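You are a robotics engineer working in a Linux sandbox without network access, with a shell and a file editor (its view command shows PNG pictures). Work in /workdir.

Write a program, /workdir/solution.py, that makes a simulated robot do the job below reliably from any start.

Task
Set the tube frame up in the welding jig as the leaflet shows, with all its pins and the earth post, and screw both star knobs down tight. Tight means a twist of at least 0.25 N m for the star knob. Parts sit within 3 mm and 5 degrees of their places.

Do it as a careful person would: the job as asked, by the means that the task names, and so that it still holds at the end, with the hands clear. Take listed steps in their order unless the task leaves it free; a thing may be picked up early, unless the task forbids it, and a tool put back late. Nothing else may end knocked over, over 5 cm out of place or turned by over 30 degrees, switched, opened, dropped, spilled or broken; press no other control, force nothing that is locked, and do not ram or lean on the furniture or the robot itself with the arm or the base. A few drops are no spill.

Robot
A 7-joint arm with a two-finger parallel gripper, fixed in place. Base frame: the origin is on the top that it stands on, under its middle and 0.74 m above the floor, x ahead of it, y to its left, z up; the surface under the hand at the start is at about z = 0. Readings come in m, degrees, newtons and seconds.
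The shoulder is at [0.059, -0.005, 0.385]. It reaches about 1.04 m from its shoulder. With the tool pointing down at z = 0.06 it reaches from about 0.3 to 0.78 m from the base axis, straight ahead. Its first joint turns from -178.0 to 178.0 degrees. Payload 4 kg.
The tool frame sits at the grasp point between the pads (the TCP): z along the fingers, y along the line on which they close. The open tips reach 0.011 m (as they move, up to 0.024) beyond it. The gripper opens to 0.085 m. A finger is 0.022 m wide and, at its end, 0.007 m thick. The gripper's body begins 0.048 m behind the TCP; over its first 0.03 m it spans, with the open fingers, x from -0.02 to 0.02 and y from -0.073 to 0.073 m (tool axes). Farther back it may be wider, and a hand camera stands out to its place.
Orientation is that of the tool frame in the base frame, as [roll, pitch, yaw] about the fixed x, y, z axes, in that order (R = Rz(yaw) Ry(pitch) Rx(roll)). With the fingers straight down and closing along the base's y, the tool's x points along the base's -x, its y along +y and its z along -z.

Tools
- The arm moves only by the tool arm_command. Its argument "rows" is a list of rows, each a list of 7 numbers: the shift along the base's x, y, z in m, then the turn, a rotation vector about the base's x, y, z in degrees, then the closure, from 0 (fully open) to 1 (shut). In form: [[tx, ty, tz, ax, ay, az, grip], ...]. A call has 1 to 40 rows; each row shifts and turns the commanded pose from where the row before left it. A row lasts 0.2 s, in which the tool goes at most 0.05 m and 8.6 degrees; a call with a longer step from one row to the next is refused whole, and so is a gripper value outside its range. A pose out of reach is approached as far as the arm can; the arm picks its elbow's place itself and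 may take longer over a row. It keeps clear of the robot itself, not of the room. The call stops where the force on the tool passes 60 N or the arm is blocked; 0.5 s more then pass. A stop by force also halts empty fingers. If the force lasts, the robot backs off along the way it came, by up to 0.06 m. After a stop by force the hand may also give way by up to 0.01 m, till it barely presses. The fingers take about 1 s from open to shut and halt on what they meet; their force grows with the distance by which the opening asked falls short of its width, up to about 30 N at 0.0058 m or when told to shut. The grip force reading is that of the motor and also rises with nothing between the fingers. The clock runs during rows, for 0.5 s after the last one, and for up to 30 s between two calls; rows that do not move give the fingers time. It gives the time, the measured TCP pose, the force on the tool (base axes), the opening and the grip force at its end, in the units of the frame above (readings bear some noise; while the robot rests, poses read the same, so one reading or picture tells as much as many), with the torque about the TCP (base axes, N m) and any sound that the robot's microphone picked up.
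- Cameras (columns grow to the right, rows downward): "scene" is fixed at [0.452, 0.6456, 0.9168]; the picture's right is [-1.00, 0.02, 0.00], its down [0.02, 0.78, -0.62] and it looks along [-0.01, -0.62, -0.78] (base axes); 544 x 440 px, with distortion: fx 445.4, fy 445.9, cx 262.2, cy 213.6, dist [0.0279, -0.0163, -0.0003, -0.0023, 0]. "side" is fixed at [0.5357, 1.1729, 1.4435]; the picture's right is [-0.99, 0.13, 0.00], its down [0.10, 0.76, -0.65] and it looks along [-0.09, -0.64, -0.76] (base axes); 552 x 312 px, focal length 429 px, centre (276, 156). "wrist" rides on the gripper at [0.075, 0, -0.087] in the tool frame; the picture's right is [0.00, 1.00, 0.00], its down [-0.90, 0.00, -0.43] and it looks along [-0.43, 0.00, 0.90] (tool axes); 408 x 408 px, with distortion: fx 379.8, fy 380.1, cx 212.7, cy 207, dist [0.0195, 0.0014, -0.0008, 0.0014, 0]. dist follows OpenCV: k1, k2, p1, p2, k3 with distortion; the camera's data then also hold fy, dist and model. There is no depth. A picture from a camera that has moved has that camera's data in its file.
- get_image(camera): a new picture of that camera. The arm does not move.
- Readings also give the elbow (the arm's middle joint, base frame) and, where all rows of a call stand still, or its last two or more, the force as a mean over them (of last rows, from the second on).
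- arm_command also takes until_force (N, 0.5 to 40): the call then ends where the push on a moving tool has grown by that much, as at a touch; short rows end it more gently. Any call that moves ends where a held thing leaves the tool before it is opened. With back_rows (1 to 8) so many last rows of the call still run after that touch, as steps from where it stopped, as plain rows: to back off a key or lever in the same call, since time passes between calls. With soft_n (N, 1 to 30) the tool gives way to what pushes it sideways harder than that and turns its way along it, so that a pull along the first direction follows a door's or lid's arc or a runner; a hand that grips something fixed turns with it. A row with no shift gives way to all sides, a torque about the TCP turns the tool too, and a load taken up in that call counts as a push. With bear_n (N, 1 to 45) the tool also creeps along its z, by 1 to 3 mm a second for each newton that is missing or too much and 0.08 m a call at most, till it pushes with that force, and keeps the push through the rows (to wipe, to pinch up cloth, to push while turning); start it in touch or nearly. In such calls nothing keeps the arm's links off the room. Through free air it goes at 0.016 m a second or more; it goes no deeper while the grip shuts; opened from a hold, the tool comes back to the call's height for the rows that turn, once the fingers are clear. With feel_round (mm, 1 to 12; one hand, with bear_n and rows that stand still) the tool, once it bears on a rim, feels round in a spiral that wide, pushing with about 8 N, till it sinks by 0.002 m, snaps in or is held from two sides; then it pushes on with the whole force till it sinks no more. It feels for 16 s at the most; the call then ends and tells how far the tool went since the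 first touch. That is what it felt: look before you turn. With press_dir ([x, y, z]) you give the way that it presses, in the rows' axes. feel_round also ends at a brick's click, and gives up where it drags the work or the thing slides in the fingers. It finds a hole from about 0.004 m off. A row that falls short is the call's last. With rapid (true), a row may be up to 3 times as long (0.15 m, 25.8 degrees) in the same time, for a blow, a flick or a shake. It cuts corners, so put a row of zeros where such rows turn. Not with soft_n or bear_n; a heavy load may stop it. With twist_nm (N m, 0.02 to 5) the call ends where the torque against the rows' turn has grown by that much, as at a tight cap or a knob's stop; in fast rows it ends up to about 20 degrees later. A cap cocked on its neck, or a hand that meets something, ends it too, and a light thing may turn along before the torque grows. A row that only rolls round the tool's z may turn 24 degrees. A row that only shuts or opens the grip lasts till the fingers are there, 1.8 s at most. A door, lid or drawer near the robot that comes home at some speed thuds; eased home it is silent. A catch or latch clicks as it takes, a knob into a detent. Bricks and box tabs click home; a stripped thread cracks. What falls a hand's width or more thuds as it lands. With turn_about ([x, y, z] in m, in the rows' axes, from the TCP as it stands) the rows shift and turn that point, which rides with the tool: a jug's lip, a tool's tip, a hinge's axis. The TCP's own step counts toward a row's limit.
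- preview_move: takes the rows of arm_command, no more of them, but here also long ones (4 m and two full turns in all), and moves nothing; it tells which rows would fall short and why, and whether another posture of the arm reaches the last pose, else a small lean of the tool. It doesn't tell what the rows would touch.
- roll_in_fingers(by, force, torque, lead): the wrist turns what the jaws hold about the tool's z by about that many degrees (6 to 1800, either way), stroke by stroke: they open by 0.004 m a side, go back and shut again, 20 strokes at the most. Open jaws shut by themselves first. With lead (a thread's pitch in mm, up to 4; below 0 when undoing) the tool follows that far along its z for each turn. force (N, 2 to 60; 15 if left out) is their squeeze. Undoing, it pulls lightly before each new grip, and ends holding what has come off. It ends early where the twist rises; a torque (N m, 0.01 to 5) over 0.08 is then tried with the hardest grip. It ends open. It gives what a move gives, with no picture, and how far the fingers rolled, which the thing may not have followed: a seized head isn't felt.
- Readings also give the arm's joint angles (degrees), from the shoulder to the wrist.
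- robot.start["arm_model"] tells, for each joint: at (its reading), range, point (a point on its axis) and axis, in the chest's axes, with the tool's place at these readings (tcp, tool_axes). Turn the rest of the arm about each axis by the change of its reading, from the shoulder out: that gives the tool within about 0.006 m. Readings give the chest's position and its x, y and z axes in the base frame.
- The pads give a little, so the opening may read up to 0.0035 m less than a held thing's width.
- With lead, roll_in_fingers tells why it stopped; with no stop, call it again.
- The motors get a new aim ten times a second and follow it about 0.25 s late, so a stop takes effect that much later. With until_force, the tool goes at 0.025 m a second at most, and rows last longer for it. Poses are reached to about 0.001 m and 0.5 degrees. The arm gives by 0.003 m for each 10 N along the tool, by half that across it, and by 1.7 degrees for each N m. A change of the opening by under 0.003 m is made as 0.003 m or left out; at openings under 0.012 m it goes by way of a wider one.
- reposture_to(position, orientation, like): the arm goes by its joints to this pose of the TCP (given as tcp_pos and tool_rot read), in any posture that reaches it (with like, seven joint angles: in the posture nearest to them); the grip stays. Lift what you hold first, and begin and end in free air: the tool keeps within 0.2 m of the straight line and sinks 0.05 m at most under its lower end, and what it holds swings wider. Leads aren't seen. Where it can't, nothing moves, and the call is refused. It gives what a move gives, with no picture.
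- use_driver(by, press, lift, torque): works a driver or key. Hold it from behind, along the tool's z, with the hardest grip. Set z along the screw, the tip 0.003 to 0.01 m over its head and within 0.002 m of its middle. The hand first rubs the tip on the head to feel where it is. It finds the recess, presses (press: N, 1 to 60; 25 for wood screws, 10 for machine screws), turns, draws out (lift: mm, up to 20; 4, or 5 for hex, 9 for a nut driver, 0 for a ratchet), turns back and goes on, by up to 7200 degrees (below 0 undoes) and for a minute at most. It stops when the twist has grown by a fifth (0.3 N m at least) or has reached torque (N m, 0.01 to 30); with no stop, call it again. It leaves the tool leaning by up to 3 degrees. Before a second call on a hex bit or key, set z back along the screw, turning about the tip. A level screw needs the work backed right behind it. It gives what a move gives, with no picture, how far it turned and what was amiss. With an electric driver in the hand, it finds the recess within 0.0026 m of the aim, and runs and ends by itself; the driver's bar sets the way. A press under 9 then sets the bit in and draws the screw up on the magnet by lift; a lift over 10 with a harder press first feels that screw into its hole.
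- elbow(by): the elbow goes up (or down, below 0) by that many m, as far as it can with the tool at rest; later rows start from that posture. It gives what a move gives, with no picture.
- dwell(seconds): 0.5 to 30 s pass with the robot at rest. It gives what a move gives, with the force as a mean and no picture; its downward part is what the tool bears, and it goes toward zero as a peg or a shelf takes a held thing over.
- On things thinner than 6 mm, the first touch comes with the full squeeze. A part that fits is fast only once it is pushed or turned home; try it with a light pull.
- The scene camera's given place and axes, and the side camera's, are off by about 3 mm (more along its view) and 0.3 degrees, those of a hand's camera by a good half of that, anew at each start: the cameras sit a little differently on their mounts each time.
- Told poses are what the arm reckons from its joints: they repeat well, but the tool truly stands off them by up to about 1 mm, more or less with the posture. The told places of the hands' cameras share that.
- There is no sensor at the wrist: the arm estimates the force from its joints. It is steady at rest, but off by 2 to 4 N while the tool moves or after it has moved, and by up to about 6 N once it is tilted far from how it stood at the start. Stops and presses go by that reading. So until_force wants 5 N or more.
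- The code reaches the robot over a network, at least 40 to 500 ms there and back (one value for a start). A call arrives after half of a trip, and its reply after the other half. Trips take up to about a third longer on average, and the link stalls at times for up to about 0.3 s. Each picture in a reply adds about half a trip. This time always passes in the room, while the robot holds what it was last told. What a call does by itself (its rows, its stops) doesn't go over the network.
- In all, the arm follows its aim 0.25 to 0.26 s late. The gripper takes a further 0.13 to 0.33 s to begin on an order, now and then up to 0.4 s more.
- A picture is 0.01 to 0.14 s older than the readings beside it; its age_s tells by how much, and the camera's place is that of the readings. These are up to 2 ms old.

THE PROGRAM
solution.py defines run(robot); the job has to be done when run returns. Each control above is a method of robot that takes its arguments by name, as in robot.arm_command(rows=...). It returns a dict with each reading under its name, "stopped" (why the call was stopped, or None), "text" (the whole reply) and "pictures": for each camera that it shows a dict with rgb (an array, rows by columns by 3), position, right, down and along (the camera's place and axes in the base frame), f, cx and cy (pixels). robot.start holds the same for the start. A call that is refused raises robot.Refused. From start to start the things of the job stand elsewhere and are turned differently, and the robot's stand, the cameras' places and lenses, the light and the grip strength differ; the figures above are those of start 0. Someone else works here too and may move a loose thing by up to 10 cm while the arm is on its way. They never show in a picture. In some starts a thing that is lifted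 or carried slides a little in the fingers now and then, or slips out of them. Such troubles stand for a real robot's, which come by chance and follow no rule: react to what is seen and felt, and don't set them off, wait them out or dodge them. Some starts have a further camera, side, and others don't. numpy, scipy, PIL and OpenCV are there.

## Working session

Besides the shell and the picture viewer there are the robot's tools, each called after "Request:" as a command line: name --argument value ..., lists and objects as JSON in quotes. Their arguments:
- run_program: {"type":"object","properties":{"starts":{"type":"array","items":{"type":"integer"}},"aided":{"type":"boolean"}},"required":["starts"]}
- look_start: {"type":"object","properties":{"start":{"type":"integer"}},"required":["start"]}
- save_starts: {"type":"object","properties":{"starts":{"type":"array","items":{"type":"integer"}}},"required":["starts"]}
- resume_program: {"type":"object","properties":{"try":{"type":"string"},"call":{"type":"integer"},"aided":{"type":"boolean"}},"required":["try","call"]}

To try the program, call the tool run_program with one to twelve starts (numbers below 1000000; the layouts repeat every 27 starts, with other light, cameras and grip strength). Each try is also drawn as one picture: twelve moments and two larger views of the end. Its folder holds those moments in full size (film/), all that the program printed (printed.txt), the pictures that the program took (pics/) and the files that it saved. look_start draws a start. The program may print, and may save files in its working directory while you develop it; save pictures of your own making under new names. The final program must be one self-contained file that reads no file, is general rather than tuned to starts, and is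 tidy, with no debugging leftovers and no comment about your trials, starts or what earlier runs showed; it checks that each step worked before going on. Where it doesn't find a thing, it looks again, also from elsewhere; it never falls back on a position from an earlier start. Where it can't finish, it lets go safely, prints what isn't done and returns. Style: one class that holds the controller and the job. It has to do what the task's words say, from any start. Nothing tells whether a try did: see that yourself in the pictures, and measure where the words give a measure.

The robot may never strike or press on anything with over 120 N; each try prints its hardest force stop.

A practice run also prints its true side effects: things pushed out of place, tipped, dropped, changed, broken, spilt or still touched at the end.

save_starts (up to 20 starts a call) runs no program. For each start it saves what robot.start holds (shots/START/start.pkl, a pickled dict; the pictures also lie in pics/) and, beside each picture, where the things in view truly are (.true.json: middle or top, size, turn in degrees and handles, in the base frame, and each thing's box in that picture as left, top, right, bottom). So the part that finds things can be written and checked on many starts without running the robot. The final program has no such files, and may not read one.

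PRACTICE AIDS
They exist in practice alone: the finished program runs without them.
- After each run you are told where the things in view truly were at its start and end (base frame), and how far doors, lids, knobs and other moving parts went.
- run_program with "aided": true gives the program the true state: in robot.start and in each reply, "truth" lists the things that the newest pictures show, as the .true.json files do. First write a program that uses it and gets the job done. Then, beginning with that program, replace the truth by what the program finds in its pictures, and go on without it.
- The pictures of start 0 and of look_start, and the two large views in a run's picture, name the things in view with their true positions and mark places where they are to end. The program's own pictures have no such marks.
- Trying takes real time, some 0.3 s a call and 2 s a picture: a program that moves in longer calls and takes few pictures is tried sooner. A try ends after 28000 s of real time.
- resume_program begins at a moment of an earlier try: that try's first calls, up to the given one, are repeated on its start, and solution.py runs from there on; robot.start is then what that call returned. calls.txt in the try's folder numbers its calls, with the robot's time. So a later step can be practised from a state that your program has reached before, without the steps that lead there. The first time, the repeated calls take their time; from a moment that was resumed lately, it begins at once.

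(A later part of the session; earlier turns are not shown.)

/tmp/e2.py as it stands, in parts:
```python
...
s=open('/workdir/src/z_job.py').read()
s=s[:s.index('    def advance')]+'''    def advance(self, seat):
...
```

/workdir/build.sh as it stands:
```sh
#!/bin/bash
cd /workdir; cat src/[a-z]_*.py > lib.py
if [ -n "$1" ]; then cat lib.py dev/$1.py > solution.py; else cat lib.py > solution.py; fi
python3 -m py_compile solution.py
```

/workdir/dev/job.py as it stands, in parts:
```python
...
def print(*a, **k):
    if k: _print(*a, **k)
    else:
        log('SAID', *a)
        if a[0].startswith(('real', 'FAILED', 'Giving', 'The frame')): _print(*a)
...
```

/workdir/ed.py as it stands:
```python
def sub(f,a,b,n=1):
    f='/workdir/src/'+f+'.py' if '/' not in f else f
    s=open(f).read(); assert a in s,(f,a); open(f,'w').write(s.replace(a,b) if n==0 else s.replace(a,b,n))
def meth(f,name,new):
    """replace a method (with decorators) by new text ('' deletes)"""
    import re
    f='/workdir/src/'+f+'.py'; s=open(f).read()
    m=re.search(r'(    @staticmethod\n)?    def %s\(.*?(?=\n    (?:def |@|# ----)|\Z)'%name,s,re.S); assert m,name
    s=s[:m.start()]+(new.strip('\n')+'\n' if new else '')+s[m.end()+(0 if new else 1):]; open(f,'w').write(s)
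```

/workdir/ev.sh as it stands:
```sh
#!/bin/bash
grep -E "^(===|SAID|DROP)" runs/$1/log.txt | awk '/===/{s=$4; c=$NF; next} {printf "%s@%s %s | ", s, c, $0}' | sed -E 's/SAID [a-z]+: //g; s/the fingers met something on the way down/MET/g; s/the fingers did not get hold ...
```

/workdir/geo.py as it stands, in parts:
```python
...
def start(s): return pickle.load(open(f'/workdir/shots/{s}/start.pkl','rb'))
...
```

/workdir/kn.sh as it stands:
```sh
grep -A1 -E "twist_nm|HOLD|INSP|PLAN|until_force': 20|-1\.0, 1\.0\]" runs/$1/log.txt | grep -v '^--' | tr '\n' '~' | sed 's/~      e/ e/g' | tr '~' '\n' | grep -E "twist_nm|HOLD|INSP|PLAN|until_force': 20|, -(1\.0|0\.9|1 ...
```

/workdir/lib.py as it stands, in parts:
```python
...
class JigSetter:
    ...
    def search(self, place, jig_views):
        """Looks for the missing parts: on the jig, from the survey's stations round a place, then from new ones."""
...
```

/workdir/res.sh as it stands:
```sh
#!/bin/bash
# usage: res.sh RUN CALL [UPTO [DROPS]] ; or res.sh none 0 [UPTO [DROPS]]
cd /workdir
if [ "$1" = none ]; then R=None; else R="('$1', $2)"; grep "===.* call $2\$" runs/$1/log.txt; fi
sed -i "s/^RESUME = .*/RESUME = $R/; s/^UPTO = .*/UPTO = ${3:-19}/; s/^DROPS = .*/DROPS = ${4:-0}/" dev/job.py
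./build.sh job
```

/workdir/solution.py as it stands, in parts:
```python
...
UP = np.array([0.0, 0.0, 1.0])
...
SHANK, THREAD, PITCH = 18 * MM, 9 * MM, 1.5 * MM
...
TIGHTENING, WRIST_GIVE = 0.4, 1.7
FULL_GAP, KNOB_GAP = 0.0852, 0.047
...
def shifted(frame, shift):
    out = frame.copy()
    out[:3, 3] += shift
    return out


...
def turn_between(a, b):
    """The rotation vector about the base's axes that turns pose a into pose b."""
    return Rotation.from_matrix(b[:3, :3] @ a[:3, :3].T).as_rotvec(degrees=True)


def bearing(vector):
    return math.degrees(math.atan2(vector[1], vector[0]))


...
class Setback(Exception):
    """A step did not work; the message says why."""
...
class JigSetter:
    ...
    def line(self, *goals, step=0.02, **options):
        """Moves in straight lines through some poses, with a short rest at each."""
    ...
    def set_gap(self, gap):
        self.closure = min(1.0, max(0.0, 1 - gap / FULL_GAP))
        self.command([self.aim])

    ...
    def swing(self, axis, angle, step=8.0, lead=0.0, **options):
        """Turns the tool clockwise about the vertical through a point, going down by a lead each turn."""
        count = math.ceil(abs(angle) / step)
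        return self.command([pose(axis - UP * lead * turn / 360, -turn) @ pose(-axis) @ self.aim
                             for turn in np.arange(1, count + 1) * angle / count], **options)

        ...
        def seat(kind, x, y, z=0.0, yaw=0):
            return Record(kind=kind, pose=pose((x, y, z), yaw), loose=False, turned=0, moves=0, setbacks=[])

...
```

View /workdir/v/a.png

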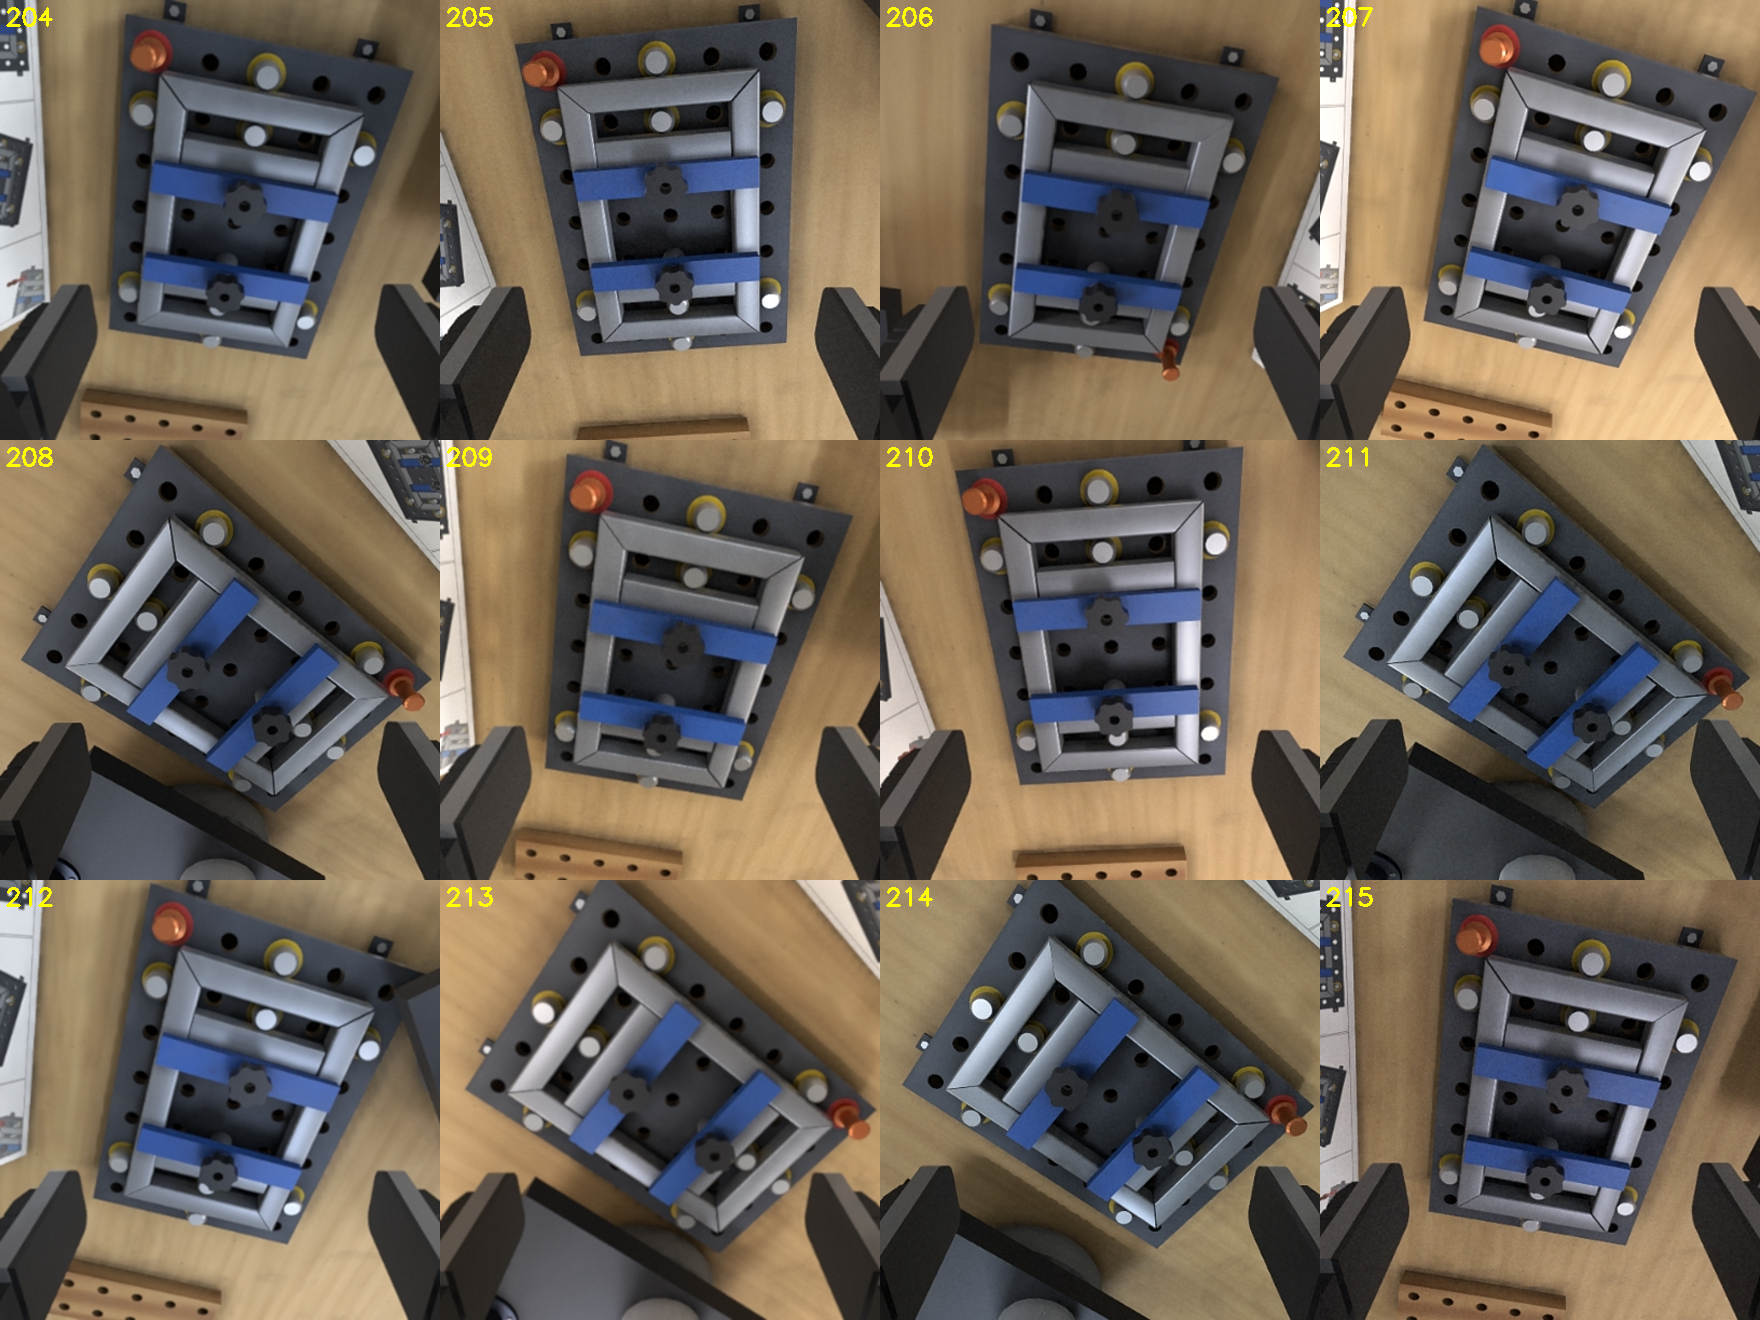

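```bash
cd /workdir && for r in $(grep -l "did not get hold" runs/03[56]_start*/log.txt); do echo "== $r"; grep -B12 -A22 "did not get hold" $r | grep -E "^(PLAN|RELOC|STOCK|SAID|REVIEW)" | sed -E "s/array//g; s/ +/ /g" | cut -c1-200; done; grep -h -B1 "did not get hold" runs/03[56]_start*/log.txt | grep -v SAID | head -3 | cut -c1-200
```

```text
== runs/035_start46/log.txt
RELOC 0.4s True pin upright [581.44 547.88 0.02] yaw -90.1 like 0.47
SAID pin: the fingers did not get hold of it
STOCK ['knob upright jig[-289. 290. -27.] roll 0 pitch -0 s1.52 | true off None tilt None', 'pin lying jig[-437. 373. -28.] roll 0 pitch 0 s1.33 | true off [ 0. -1. 0.] tilt 90']
REVIEW 3.5s missing {}
== runs/035_start47/log.txt
RELOC 0.4s True pin upright [504.33 495.72 0.04] yaw -90.0 like 0.48
SAID pin: the fingers did not get hold of it
REVIEW 4.2s missing {}
== runs/035_start48/log.txt
RELOC 0.3s True pin upright [776.52 -43.07 0.01] yaw -135.0 like 0.44
SAID pin: the fingers did not get hold of it
STOCK ['knob upright jig[-233. 256. -27.] roll -0 pitch -0 s1.52 | true off None tilt None', 'pin lying jig[-381. 267. -28.] roll 0 pitch 0 s1.32 | true off [-0. -1. 0.] tilt 90', 'knob upright jig[-1
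REVIEW 3.2s missing {}
== runs/035_start51/log.txt
RELOC 0.4s True pin upright [603.68 512.71 -0. ] yaw -90.0 like 0.38
SAID pin: the fingers did not get hold of it
STOCK ['pin lying jig[-341. 417. -28.] roll 0 pitch 0 s1.23 | true off [-0. -0. -0.] tilt 90']
REVIEW 0.8s missing {}
== runs/035_start54/log.txt
RELOC 0.0s True cross upright [ -68.96 -402.39 0.01] yaw -40.6 like 0.61
SAID cross: the fingers did not get hold of it
STOCK ['cross upright jig[443. -17. -27.] roll -0 pitch 0 s1.56 | true off [-0. -0. -0.] tilt 0']
REVIEW 1.3s missing {}
== runs/036_start57/log.txt
PLAN 0.1s ('long', 'upright', ([ 212.37, -358.29, 0.02]), 'seat', 'cost 0.3', 'tilt', 0, 0, 'open 43', 'hand', ([ 0. , -0. , 31.34]), 1)
RELOC 0.1s True long upright [ 211.67 -358.25 0.02] yaw 137.8 like 0.50
SAID long: the fingers did not get hold of it
STOCK ['long upright jig[231. 78. -28.] roll -0 pitch -0 s1.57 | true off [ 1. 0. -0.] tilt 0', 'short upright jig[370. 5. -28.] roll -0 pitch -0 s1.55 | true off [ 1. 0. -0.] tilt 0']
REVIEW 6.5s missing {}
== runs/036_start58/log.txt
PLAN 6.5s ('pin', 'upright', ([ 63.13, 259.86, 0.04]), 'seat', 'cost 2.2', 'tilt', -17, -17, 'open 42', 'hand', ([ 9.9 , -0. , 45.66]), 1)
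RELOC 0.4s True pin upright [ 63.27 259.51 0.04] yaw -90.0 like 0.39
SAID pin: the fingers did not get hold of it
STOCK ['pin upright jig[-295. -213. -21.] roll -0 pitch 0 s1.48 | true off [ 0. 0. -0.] tilt 0', 'knob upright jig[ -64. -150. -27.] roll 0 pitch -0 s1.31 | true off None tilt None', 'pin lying jig[-2
REVIEW 3.4s missing {}
PLAN 0.9s ('pin', 'upright', ([237.35, 609.77, 0.04]), 'seat', 'cost 1.0', 'tilt', 0, 0, 'open 42', 'hand', ([ 0. , -0. , 44.41]), 1)
RELOC 0.3s True pin upright [237.43 609.7 0.04] yaw -90.0 like 0.39
SAID pin: the fingers did not get hold of it
STOCK ['pin lying jig[-502. -78. -28.] roll 0 pitch 0 s1.25 | true off [3. 3. 0.] tilt 90']
REVIEW 0.9s missing {}
== runs/036_start63/log.txt
RELOC 0.4s True pin upright [367.34 667.37 -0.03] yaw -90.0 like 0.52
SAID pin: the fingers did not get hold of it
STOCK ['pin upright jig[-455. 130. -20.] roll 0 pitch 0 s1.51 | true off [-0. -0. -1.] tilt 0', 'post upright jig[-507. -125. -9.] roll -0 pitch 0 s1.41 | true off None tilt None', 'pin lying jig[-456
REVIEW 1.6s missing {}
      e [-0.43  0.29 -0.68] [0.  0.2 0. ]
--
      e [-0.23  0.32  0.25] [-0.21 -0.07 -0.07]
```

```bash
cd /workdir && python3 - <<'E'
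import glob,re,numpy as np
out=[]
for f in sorted(glob.glob('runs/03[56]_start*/log.txt')):
    L=open(f).read().split('\n')
    for i,l in enumerate(L):
        if l.startswith('SCREW'):
            tz=[float(re.search(r'Tz (-?[\d.]+)',L[i-k]).group(1)) for k in (4,2)]
            lag=[float(L[i-k].strip(' ]').split()[-1]) for k in (3,1)]
            z=float(re.search(r'-> \[(.*?)\]',L[i-2]).group(1).split()[2])
            out.append((*tz,*np.array(lag)/1.7,z,float(l.split()[1])))
o=np.array(out); np.set_printoptions(precision=2,suppress=True)
print(len(o)); print('Tz1 Tz2 lagNm1 lagNm2 z turned'); print(o.min(0)); print(np.median(o,0)); print(o.max(0))
E
```

```text
46
Tz1 Tz2 lagNm1 lagNm2 z turned
[   0.2     0.18    0.41    0.4   110.7  2056.41]
[   0.51    0.52    0.88    0.94  111.5  2056.88]
[   0.96    0.78    1.25    1.29  113.4  2314.14]
```

```bash
cd /workdir && python3 - <<'E'
import glob,re,numpy as np
rows=[]
for f in sorted(glob.glob('runs/03[56]_start*/log.txt')):
    L=open(f).read().split('\n')
    for i,l in enumerate(L):
        if l.startswith('SCREW'):
            tz=[float(re.search(r'Tz (-?[\d.]+)',L[i-k]).group(1)) for k in (4,2)]
            lag=[float(L[i-k].strip(' ]').split()[-1])/1.7 for k in (3,1)]
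            rows.append((min(lag),f,i,tz,lag,L))
rows.sort(key=lambda r:r[0])
print([(np.round(r[3],2).tolist(),np.round(r[4],2).tolist()) for r in rows])
for r in rows[:2]+rows[25:26]:
    print(r[1])
    for l in r[5][r[2]-18:r[2]+1]: print(re.sub(r' +',' ',l)[:230])
E
```

```text
[([0.2, 0.22], [0.46, 0.4]), ([0.34, 0.39], [0.41, 0.41]), ([0.53, 0.22], [0.47, 0.47]), ([0.25, 0.39], [0.59, 0.53]), ([0.29, 0.33], [0.65, 0.53]), ([0.47, 0.39], [0.72, 0.59]), ([0.31, 0.38], [0.59, 0.88]), ([0.43, 0.45], [0.65, 0.71]), ([0.61, 0.49], [0.71, 0.65]), ([0.35, 0.49], [0.71, 1.0]), ([0.39, 0.52], [0.71, 0.76]), ([0.41, 0.57], [0.88, 0.76]), ([0.7, 0.57], [0.88, 0.76]), ([0.75, 0.51], [1.0, 0.76]), ([0.56, 0.57], [0.76, 0.82]), ([0.36, 0.35], [0.93, 0.8]), ([0.48, 0.41], [0.82, 0.94]), ([0.64, 0.66], [0.82, 0.88]), ([0.52, 0.7], [0.82, 0.94]), ([0.33, 0.18], [0.82, 0.82]), ([0.33, 0.2], [1.0, 0.82]), ([0.41, 0.5], [0.82, 1.0]), ([0.37, 0.54], [0.82, 1.0]), ([0.23, 0.47], [0.82, 0.94]), ([0.73, 0.75], [1.0, 0.87]), ([0.48, 0.51], [0.88, 0.94]), ([0.59, 0.6], [0.88, 1.06]), ([0.52, 0.69], [0.88, 0.94]), ([0.5, 0.61], [0.94, 0.88]), ([0.65, 0.54], [0.88, 1.06]), ([0.56, 0.52], [0.88, 0.88]), ([0.49, 0.66], [0.93, 1.09]), ([0.5, 0.52], [0.94, 1.0]), ([0.65, 0.7], [0.94, 0.94]), ([0.6, 0.65], [1.0, 1.12]), ([0.6, 0.77], [1.0, 1.12]), ([0.58, 0.32], [1.18, 1.0]), ([0.72, 0.44], [1.24, 1.05]), ([0.59, 0.54], [1.06, 1.06]), ([0.81, 0.69], [1.25, 1.06]), ([0.54, 0.7], [1.18, 1.12]), ([0.47, 0.51], [1.12, 1.12]), ([0.76, 0.69], [1.12, 1.12]), ([0.96, 0.78], [1.12, 1.24]), ([0.43, 0.55], [1.24, 1.18]), ([0.7, 0.68], [1.24, 1.29])]
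runs/036_start63/log.txt
 #611 t1518 arm_com {'twist_nm': 0.5, 'd': [1.4, -2.7, -0.4, 0.0, 0.0, -97.9, 1.0]} -> [271.1 99.6 112.9] [-179.9 10.3 -20.3] F [2.1 0.6 1.8] gap 38.1 Tz 0.21 q [ 13 35 -4 139 -15 15 -23] 
 e [-0.42 0.7 0.11] [0.2 0.25 0.57]
 #612 t1520 arm_com {'d': [-0.1, -0.2, 0.0, 0.0, 0.0, -5.0, 1.0]} -> [271.7 99.1 112.8] [-180. 10. -25.3] F [ 2.3 -0.2 1.6] gap 38.1 Tz 0.28 
 e [0.25 0.35 0. ] [-0. -0. 0.63]
 #613 t1521 arm_com {'d': [0.0, 0.0, 0.0, 0.0, 0.0, 0.0, 0.45]} -> [271.6 99. 112.7] [-180. 10.1 -26. ] F [ 2.7 -1.5 1.4] gap 47.3 Tz -0.05 
 e [ 0.18 0.29 -0.1 ] [ 0.04 0.09 -0.07]
 #614 t1524 arm_com {'d': [-1.3, 2.9, 0.0, 0.0, 0.0, 102.9, 0.45]} -> [270.2 101.8 113.3] [-179.9 9.8 76.9] F [-1.1 -0.2 -0.5] gap 47.3 Tz -0.05 
 e [0.05 0.21 0.5 ] [ 0.22 0.05 -0.1 ]
 #615 t1526 arm_com {'d': [0.0, 0.0, 0.0, 0.0, 0.0, 0.0, 0.45]} -> [270.1 101.6 113.2] [180. 9.8 76.7] F [-0.9 -0.1 -0.5] gap 47.3 Tz -0.01 
 e [-0.01 -0.05 0.39] [ 0.2 -0.05 -0.28]
 #616 t1527 arm_com {'d': [0.0, 0.0, 0.0, 0.0, 0.0, 0.0, 1.0]} -> [270. 101.6 113.2] [-179.9 9.8 77.1] F [ 0.2 0. -0.7] gap 37.2 Tz -0.26 
 e [-0.12 -0.01 0.4 ] [0.22 0.05 0.11]
 #617 t1531 arm_com {'twist_nm': 0.5, 'd': [1.4, -2.7, -0.4, 0.0, 0.0, -97.9, 1.0]} -> [272.4 101.6 113.2] [-179.9 9.9 29.1] F [1. 2.6 0.7] gap 37.6 Tz -0.15 q [ 22 35 -4 136 10 19 -6] STOP stopped in row 8: the torque grew by the
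 e [0.88 2.7 0.81] [ 0.11 -0.1 49.97]
 #618 t1533 arm_com {'d': [0.2, -0.2, 0.0, 0.0, 0.0, -5.0, 1.0]} -> [272.4 101.4 113.2] [-179.8 9.9 24.9] F [0.9 0.4 1.3] gap 37.6 Tz 0.20 
 e [-0.16 0.05 -0. ] [0.09 0.04 0.78]
 #619 t1534 arm_com {'d': [0.1, -0.3, 0.0, 0.0, 0.0, -5.0, 1.0]} -> [273.3 101.2 113. ] [-179.8 9.8 19.8] F [1.3 0.7 1.5] gap 38.1 Tz 0.22 
 e [ 0.56 0.06 -0.2 ] [ 0.13 -0.06 0.68]
SCREW 2161.1543859352373
runs/036_start59/log.txt
 #552 t1322 arm_com {'twist_nm': 0.5, 'd': [0.0, 0.0, -1.1, 0.0, 0.0, -252.1, 1.0]} -> [320.2 149.9 111.6] [-179.9 0.1 -93.6] F [ 0.3 -0.8 2.3] gap 37.2 Tz 0.15 q [ 65 44 50 136 -71 34 -51] 
 e [-0.26 0.08 -0.15] [ 0.1 -0.14 0.06]
 #553 t1323 arm_com {'d': [0.0, 0.0, 0.0, 0.0, 0.0, -5.0, 1.0]} -> [320.2 149.9 111.6] [-179.9 0.1 -98.4] F [ 0.6 -0.9 1.3] gap 37.2 Tz 0.12 
 e [-0.21 0.08 -0.1 ] [ 0.09 -0.15 0.22]
 #554 t1324 arm_com {'d': [0.0, 0.0, 0.0, 0.0, 0.0, 0.0, 0.45]} -> [320.2 149.9 111.6] [-179.9 0.1 -98.4] F [-0.2 -0.6 1.2] gap 47.7 Tz 0.14 
 e [-0.21 0.08 -0.1 ] [ 0.09 -0.15 0.22]
 #555 t1332 arm_com {'d': [0.0, 0.0, 0.0, 0.0, 0.0, 257.1, 0.45]} -> [320.6 150. 111.8] [179.7 0. 158.6] F [-0.4 -1.2 1.1] gap 47.7 Tz 0.00 
 e [0.17 0.14 0.1 ] [ 0.24 -0.1 0.11]
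 #556 t1332 arm_com {'d': [0.0, 0.0, 0.0, 0.0, 0.0, 0.0, 0.45]} -> [320.5 149.8 111.8] [179.7 0. 158.3] F [-0.3 -1.2 0.9] gap 47.7 Tz 0.02 
 e [ 0.06 -0.03 0.12] [ 0.28 -0.11 -0.19]
 #557 t1334 arm_com {'d': [0.0, 0.0, 0.0, 0.0, 0.0, 0.0, 1.0]} -> [320.4 149.7 111.9] [179.7 0. 158.3] F [-0.6 -1.2 1.7] gap 38.0 Tz 0.01 
 e [-0.01 -0.12 0.2 ] [ 0.24 -0.1 -0.18]
 #558 t1337 arm_com {'twist_nm': 0.5, 'd': [0.0, 0.0, -1.1, 0.0, 0.0, -252.1, 1.0]} -> [320.2 150.2 111.7] [179.8 -0.2 95.9] F [0.3 0.3 0.8] gap 38.0 Tz -0.11 q [ 35 35 7 135 -22 11 88] STOP stopped in row 9: the torque grew by th
 e [-0.26 0.38 1.05] [ 0.24 0.29 -170.44]
 #559 t1339 arm_com {'d': [0.0, 0.0, 0.0, 0.0, 0.0, -5.0, 1.0]} -> [320.2 150.3 111.7] [179.9 -0.2 91.6] F [-0.7 -1.2 1.2] gap 37.6 Tz 0.34 
 e [-0.03 0.08 -0. ] [-0. 0.1 0.7]
 #560 t1340 arm_com {'d': [0.0, 0.0, 0.0, 0.0, 0.0, -5.0, 1.0]} -> [320.3 150.3 111.7] [179.9 -0.2 86.6] F [1.1 0.3 1.2] gap 37.6 Tz 0.39 
 e [ 0.07 0.08 -0. ] [0.01 0.1 0.7 ]
SCREW 2056.818034345051
runs/035_start49/log.txt
 #579 t1345 arm_com {'twist_nm': 0.5, 'd': [0.1, 0.0, -1.1, 0.0, 0.0, -252.1, 1.0]} -> [269.8 200.3 111.5] [179.9 0. -79.9] F [-1. 2.2 1.2] gap 37.2 Tz -0.08 q [ 77 43 48 137 -72 32 -50] 
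 e [-0.02 0.58 -0.15] [-0.01 0.09 -0.01]
 #580 t1346 arm_com {'d': [0.0, 0.0, 0.0, 0.0, 0.0, -5.0, 1.0]} -> [269.9 200.3 111.5] [179.9 0. -85. ] F [-1.3 2.6 1.8] gap 37.2 Tz -0.05 
 e [ 0.05 0.61 -0.1 ] [-0.01 0.09 -0.15]
 #581 t1348 arm_com {'d': [0.0, 0.0, 0.0, 0.0, 0.0, 0.0, 0.45]} -> [269.9 200.3 111.5] [179.9 0. -84.9] F [0.1 1.6 0.6] gap 47.6 Tz 0.00 
 e [ 0.04 0.61 -0.1 ] [-0.01 0.09 -0.05]
 #582 t1355 arm_com {'d': [-0.1, 0.0, 0.0, 0.0, 0.0, 257.1, 0.45]} -> [269.2 200.1 111.4] [-180. 0.1 172.2] F [-1.6 -0.2 -0.9] gap 47.6 Tz -0.02 
 e [-0.52 0.43 -0.2 ] [-0.03 -0.1 -0.1 ]
 #583 t1356 arm_com {'d': [0.0, 0.0, 0.0, 0.0, 0.0, 0.0, 0.45]} -> [269.4 200.1 111.4] [-180. 0.2 172.2] F [-1.6 -0.3 -0.8] gap 47.6 Tz -0.06 
 e [-0.38 0.36 -0.22] [-0.02 -0.2 -0.1 ]
 #584 t1358 arm_com {'d': [0.0, 0.0, 0.0, 0.0, 0.0, 0.0, 1.0]} -> [269.4 200.1 111.6] [-180. 0.2 172.2] F [-1.7 0.3 -0.9] gap 38.0 Tz -0.05 
 e [-0.36 0.41 0. ] [-0.04 -0.2 -0.05]
 #585 t1361 arm_com {'twist_nm': 0.5, 'd': [0.1, 0.0, -1.1, 0.0, 0.0, -252.1, 1.0]} -> [269.9 199.6 111.3] [-180. 0. 92.2] F [-1.2 0.3 1.8] gap 37.2 Tz -0.28 q [ 50 35 9 136 -30 11 79] STOP stopped in row 11: the torque grew by th
 e [ 0.08 -0.12 0.75] [ 0.02 0. 172.09]
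 #586 t1363 arm_com {'d': [0.0, 0.0, 0.0, 0.0, 0.0, -5.0, 1.0]} -> [269.9 199.6 111.3] [-180. 0. 88.7] F [-1.1 -1.7 1.2] gap 37.2 Tz 0.48 
 e [ 0.01 0.01 -0. ] [0. 0. 1.5]
 #587 t1364 arm_com {'d': [0.0, 0.0, 0.0, 0.0, 0.0, -5.0, 1.0]} -> [269.9 199.8 111.3] [180. -0.1 83.8] F [-1.4 -0.2 0. ] gap 37.2 Tz 0.51 
 e [ 0.01 0.21 -0. ] [ 0.1 -0.01 1.6 ]
SCREW 2057.156056830121
```

```bash
cd /workdir && python3 - <<'E'
import glob,re,numpy as np
S=[];P=[]
for f in sorted(glob.glob('runs/03[56]_start*/log.txt')):
    L=open(f).read().split('\n')
    idx=[i for i,l in enumerate(L) if "'twist_nm': 0.5" in l]
    for i in idx:
        last=any(l.startswith('SCREW') for l in L[i:i+8])
        lag=float(L[i+3].strip(' ]').split()[-1]); tz=float(re.search(r'Tz (-?[\d.]+)',L[i+2]).group(1))
        tilt=abs(float(re.findall(r'\[(.*?)\]',L[i].split('->')[1])[1].split()[1]))>5
        S.append((last,'STOP' in L[i],tilt,lag,tz,f[5:16],i))
for last in (0,1):
  for stop in (0,1):
    for tilt in (0,1):
      x=np.array([s[3:5] for s in S if s[:3]==(last,stop,tilt)])
      if len(x): print('last',last,'stop',stop,'tilt',tilt,len(x),'lag',np.percentile(x[:,0],(0,10,50,90,100)).round(2),'Tz',np.percentile(x[:,1],(0,10,50,90,100)).round(2))
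print([s[3:] for s in S if not s[0] and (s[1] or s[3]>0.45)])
E
bash kn.sh 036_start63 | grep -E "tw0|PLAN" | cut -c1-150 | tail -32
```

```text
last 0 stop 0 tilt 0 268 lag [-0.53 -0.18  0.08  0.25  0.42] Tz [-0.21 -0.07  0.07  0.17  0.37]
last 0 stop 0 tilt 1 153 lag [-0.34 -0.15  0.06  0.26  0.63] Tz [-0.2  -0.12  0.01  0.14  0.28]
last 1 stop 1 tilt 0 38 lag [0.7  1.07 1.5  1.93 2.1 ] Tz [0.23 0.32 0.52 0.7  0.96]
last 1 stop 1 tilt 1 8 lag [0.78 1.09 1.58 2.11 2.12] Tz [0.2  0.29 0.48 0.75 0.81]
[(0.63, 0.28, '036_start63', 1137)]
 #503 t1273 {tw0.5, -97.9} z 120.8 F [0.8 3.8 0.8] gap 38.1 Tz -0.05  e [-0.02 0.4 0.21] [ 0.13 0.06 -0.13]
 #509 t1286 {tw0.5, -97.9} z 119.9 F [-1.6 1.9 0.6] gap 37.2 Tz -0.13  e [ 0.18 0.2 -0.19] [ 0.13 0.06 -0.03]
 #515 t1300 {tw0.5, -97.9} z 119.9 F [ 1.5 -1.7 -1. ] gap 38.1 Tz -0.06  e [0.28 0.3 0.21] [ 0.06 -0.13 -0.13]
 #521 t1314 {tw0.5, -97.9} z 119.5 F [-0.3 2.1 1.1] gap 37.6 Tz -0.04  e [-0.12 0.5 0.21] [ 0.18 -0.07 -0.25]
 #527 t1326 {tw0.5, -97.9} z 118.8 F [-1. 3.2 2.8] gap 37.6 Tz 0.10  e [-0.22 0.6 0.01] [ 0.07 0.19 -0.21]
 #533 t1340 {tw0.5, -97.9} z 118.6 F [-1.1 2. 2.7] gap 38.1 Tz -0.14  e [-0.12 0.4 0.21] [ 0.16 0.15 -0.03]
 #539 t1354 {tw0.5, -97.9} z 118. F [-0.7 3.9 2. ] gap 37.6 Tz -0.15  e [-0.12 0.3 0.01] [ 0.28 -0.11 0.03]
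 #545 t1367 {tw0.5, -97.9} z 117.7 F [-1.6 2. 0.1] gap 38.1 Tz -0.02  e [-0.42 0.5 0.11] [ 0.16 0.15 -0.33]
 #551 t1381 {tw0.5, -97.9} z 117.6 F [-0.1 2.5 0.1] gap 37.2 Tz -0.13  e [-0.22 0.6 0.51] [ 0.18 -0.07 -0.15]
 #557 t1394 {tw0.5, -97.9} z 116.6 F [-1.1 1.1 0.3] gap 38.1 Tz -0.25  e [-0.32 0.6 -0.09] [ 0.18 -0.07 -0.05]
 #563 t1408 {tw0.5, -97.9} z 116.9 F [-0.7 3.9 2. ] gap 37.6 Tz -0.05  e [-0.22 0.4 0.61] [ 0.13 0.06 -0.23]
 #569 t1422 {tw0.5, -97.9} z 116.1 F [0.8 0.4 0.3] gap 37.6 Tz -0.18  e [-0.12 0.6 0.31] [-0. -0. -0.21]
 #575 t1435 {tw0.5, -97.9} z 115.9 F [0.1 2.1 0.5] gap 38.1 Tz -0.10  e [-0.22 0.5 0.51] [ 0.07 0.19 -0.11]
 #581 t1449 {tw0.5, -97.9} z 115.4 F [ 0.7 2.6 -0.4] gap 37.6 Tz -0.03  e [-0.12 0.5 0.41] [ 0.18 -0.07 -0.25]
 #587 t1462 {tw0.5, -97.9} z 114.9 F [ 0.8 1.5 -1.8] gap 38.1 Tz -0.09  e [0.08 0.5 0.41] [ 0.09 -0.04 -0.03]
 #593 t1476 {tw0.5, -97.9} z 114.5 F [-0.6 1.3 0.1] gap 37.2 Tz -0.09  e [-0.12 0.5 0.41] [-0.22 -0.02 -0.28]
 #599 t1490 {tw0.5, -97.9} z 113.9 F [-1.8 2.9 1.1] gap 38.1 Tz -0.15  e [0.18 0.6 0.21] [-0.13 -0.06 -0.2 ]
 #605 t1503 {tw0.5, -97.9} z 113.4 F [1.7 1.4 0.9] gap 37.6 Tz -0.15  e [-0.02 0.5 0.11] [-0.18 0.07 -0.08]
 #611 t1518 {tw0.5, -97.9} z 112.9 F [2.1 0.6 1.8] gap 38.1 Tz 0.21  e [-0.42 0.7 0.11] [0.2 0.25 0.57]
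 #617 t1531 {tw0.5, -97.9} z 113.2 F [1. 2.6 0.7] gap 37.6 Tz -0.15  STOP  row 8 e [0.88 2.7 0.81] [ 0.11 -0.1 49.97]
PLAN 0.0s ('knob', 'upright', array([ 36.34, 455.34, -0.03]), 'seat', 'cost 1.0', 'tilt', 0, 0, 'open 55', 'hand', array([ 0. , -0. , 34.21]), 1)
 #639 t1590 {tw0.6, -257.1} z 121.5 F [-0.6 -0.7 17.3] gap 37.2 Tz -0.01  e [ 0.16 -0.38 5.07] [ 0.39 -0.12 0.28]
 #646 t1612 {tw0.5, -252.1} z 118. F [ 0.9 -1. -0.7] gap 38.1 Tz -0.12  e [ 0.46 -0.54 -0.05] [0.06 0.23 0.19]
 #652 t1633 {tw0.5, -252.1} z 117.4 F [-0.2 1.7 1.3] gap 37.6 Tz -0.05  e [ 0.36 -0.34 0.45] [-0.02 0.11 0.09]
 #658 t1654 {tw0.5, -252.1} z 116.2 F [ 1.7 -0.4 1.3] gap 37.6 Tz -0.07  e [ 0.16 -0.04 0.25] [-0.02 0.11 -0.01]
 #664 t1675 {tw0.5, -252.1} z 115.3 F [ 1.1 -0.6 1.2] gap 38.1 Tz -0.01  e [0.16 0.06 0.45] [ 0.19 0.05 -0.01]
 #670 t1696 {tw0.5, -252.1} z 113.8 F [ 0.4 -0.9 1.6] gap 37.2 Tz -0.03  e [ 0.36 -0.34 0.05] [0.08 0.13 0.19]
 #676 t1717 {tw0.5, -252.1} z 113. F [2.1 0.3 0.3] gap 38.1 Tz -0.05  e [ 0.26 -0.24 0.35] [-0.04 0.21 -0.11]
 #682 t1738 {tw0.5, -252.1} z 112.1 F [ 0.2 -1.6 1.6] gap 37.6 Tz -0.11  e [0.16 0.06 0.45] [0.08 0.13 0.09]
 #688 t1756 {tw0.5, -252.1} z 111.3 F [-0.6 0.2 2.8] gap 37.2 Tz -0.35  STOP  row 11 e [ 0.06 -0.34 0.75] [ 0.02 -0.31 173.79]
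PLAN 2.1s ('post', 'inverted', array([157.2 , 653.51, 60.97]), 'spot', 'cost 16.3', 'tilt', 59, -31, 'open 42', 'hand', array([16.1 , 0. , 9.32]), 1)
PLAN 1.0s ('post', 'upright', array([143.73, 658.09, -0.03]), 'seat', 'cost 1.0', 'tilt', 0, 0, 'open 42', 'hand', array([ 0. , -0. , 44.41]), 1)
```

```bash
cd /workdir && python3 - <<'E'
from ed import *
meth('h_handle','screw','''
    def screw(self, seat, start, axis, sweep):
        """Screws a knob down in strokes from a tool pose, till it is down on its bar and tight.

        The twist is read from how far the wrist lags behind its aim. It counts once a stroke has ended
        at its twist limit, or two strokes running have met resistance.
        """
        def twist():
            self.swing(axis, 5, step=1)
            return turn_between(self.aim, self.tool)[2] / WRIST_GIVE

        needed, resisted = 360 * THREAD / PITCH, False
        for _ in range(math.ceil(1.5 * needed / sweep)):
            stroke = (bearing(start[:, 0]) - bearing(self.aim[:, 0]) + 30) % 360 - 30
            seat.turned += max(stroke, 20)
            self.set_gap(KNOB_GAP)
            self.swing(axis, -stroke)
            self.line(shifted(start, UP * max(0, THREAD - PITCH * seat.turned / 360)))
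            self.set_gap(0)
            at_stop = not self.swing(axis, sweep - 5, lead=PITCH, twist_nm=0.5) or resisted
            resisted = twist() > TIGHTENING
            if at_stop and resisted and (withstood := twist()) > TIGHTENING:
                seat.loose = seat.turned + sweep < 0.8 * needed
                print(f"star knob: stops after {seat.turned / 360:.1f} turns and withstands {withstood:.2f} N m "
                      f"by the wrist's give, {self.reading['ft_torque'][2]:.2f} N m by the torque reading")
                break
        if seat.loose:
            raise Setback("it does not screw down")
''')
E
sed -i 's/^T0, CAP = time.time(), .*/T0, CAP = time.time(), 4200/' dev/job.py; sed -i 's/SAID \[a-z\]+: /SAID [a-z ]+: /' ev.sh; bash res.sh none 0 19 3 && grep -n "^DROPS\|^RESUME\|CAP =" solution.py
```

```text
2192:RESUME = None
2194:DROPS = 3
2196:T0, CAP = time.time(), 4200
```

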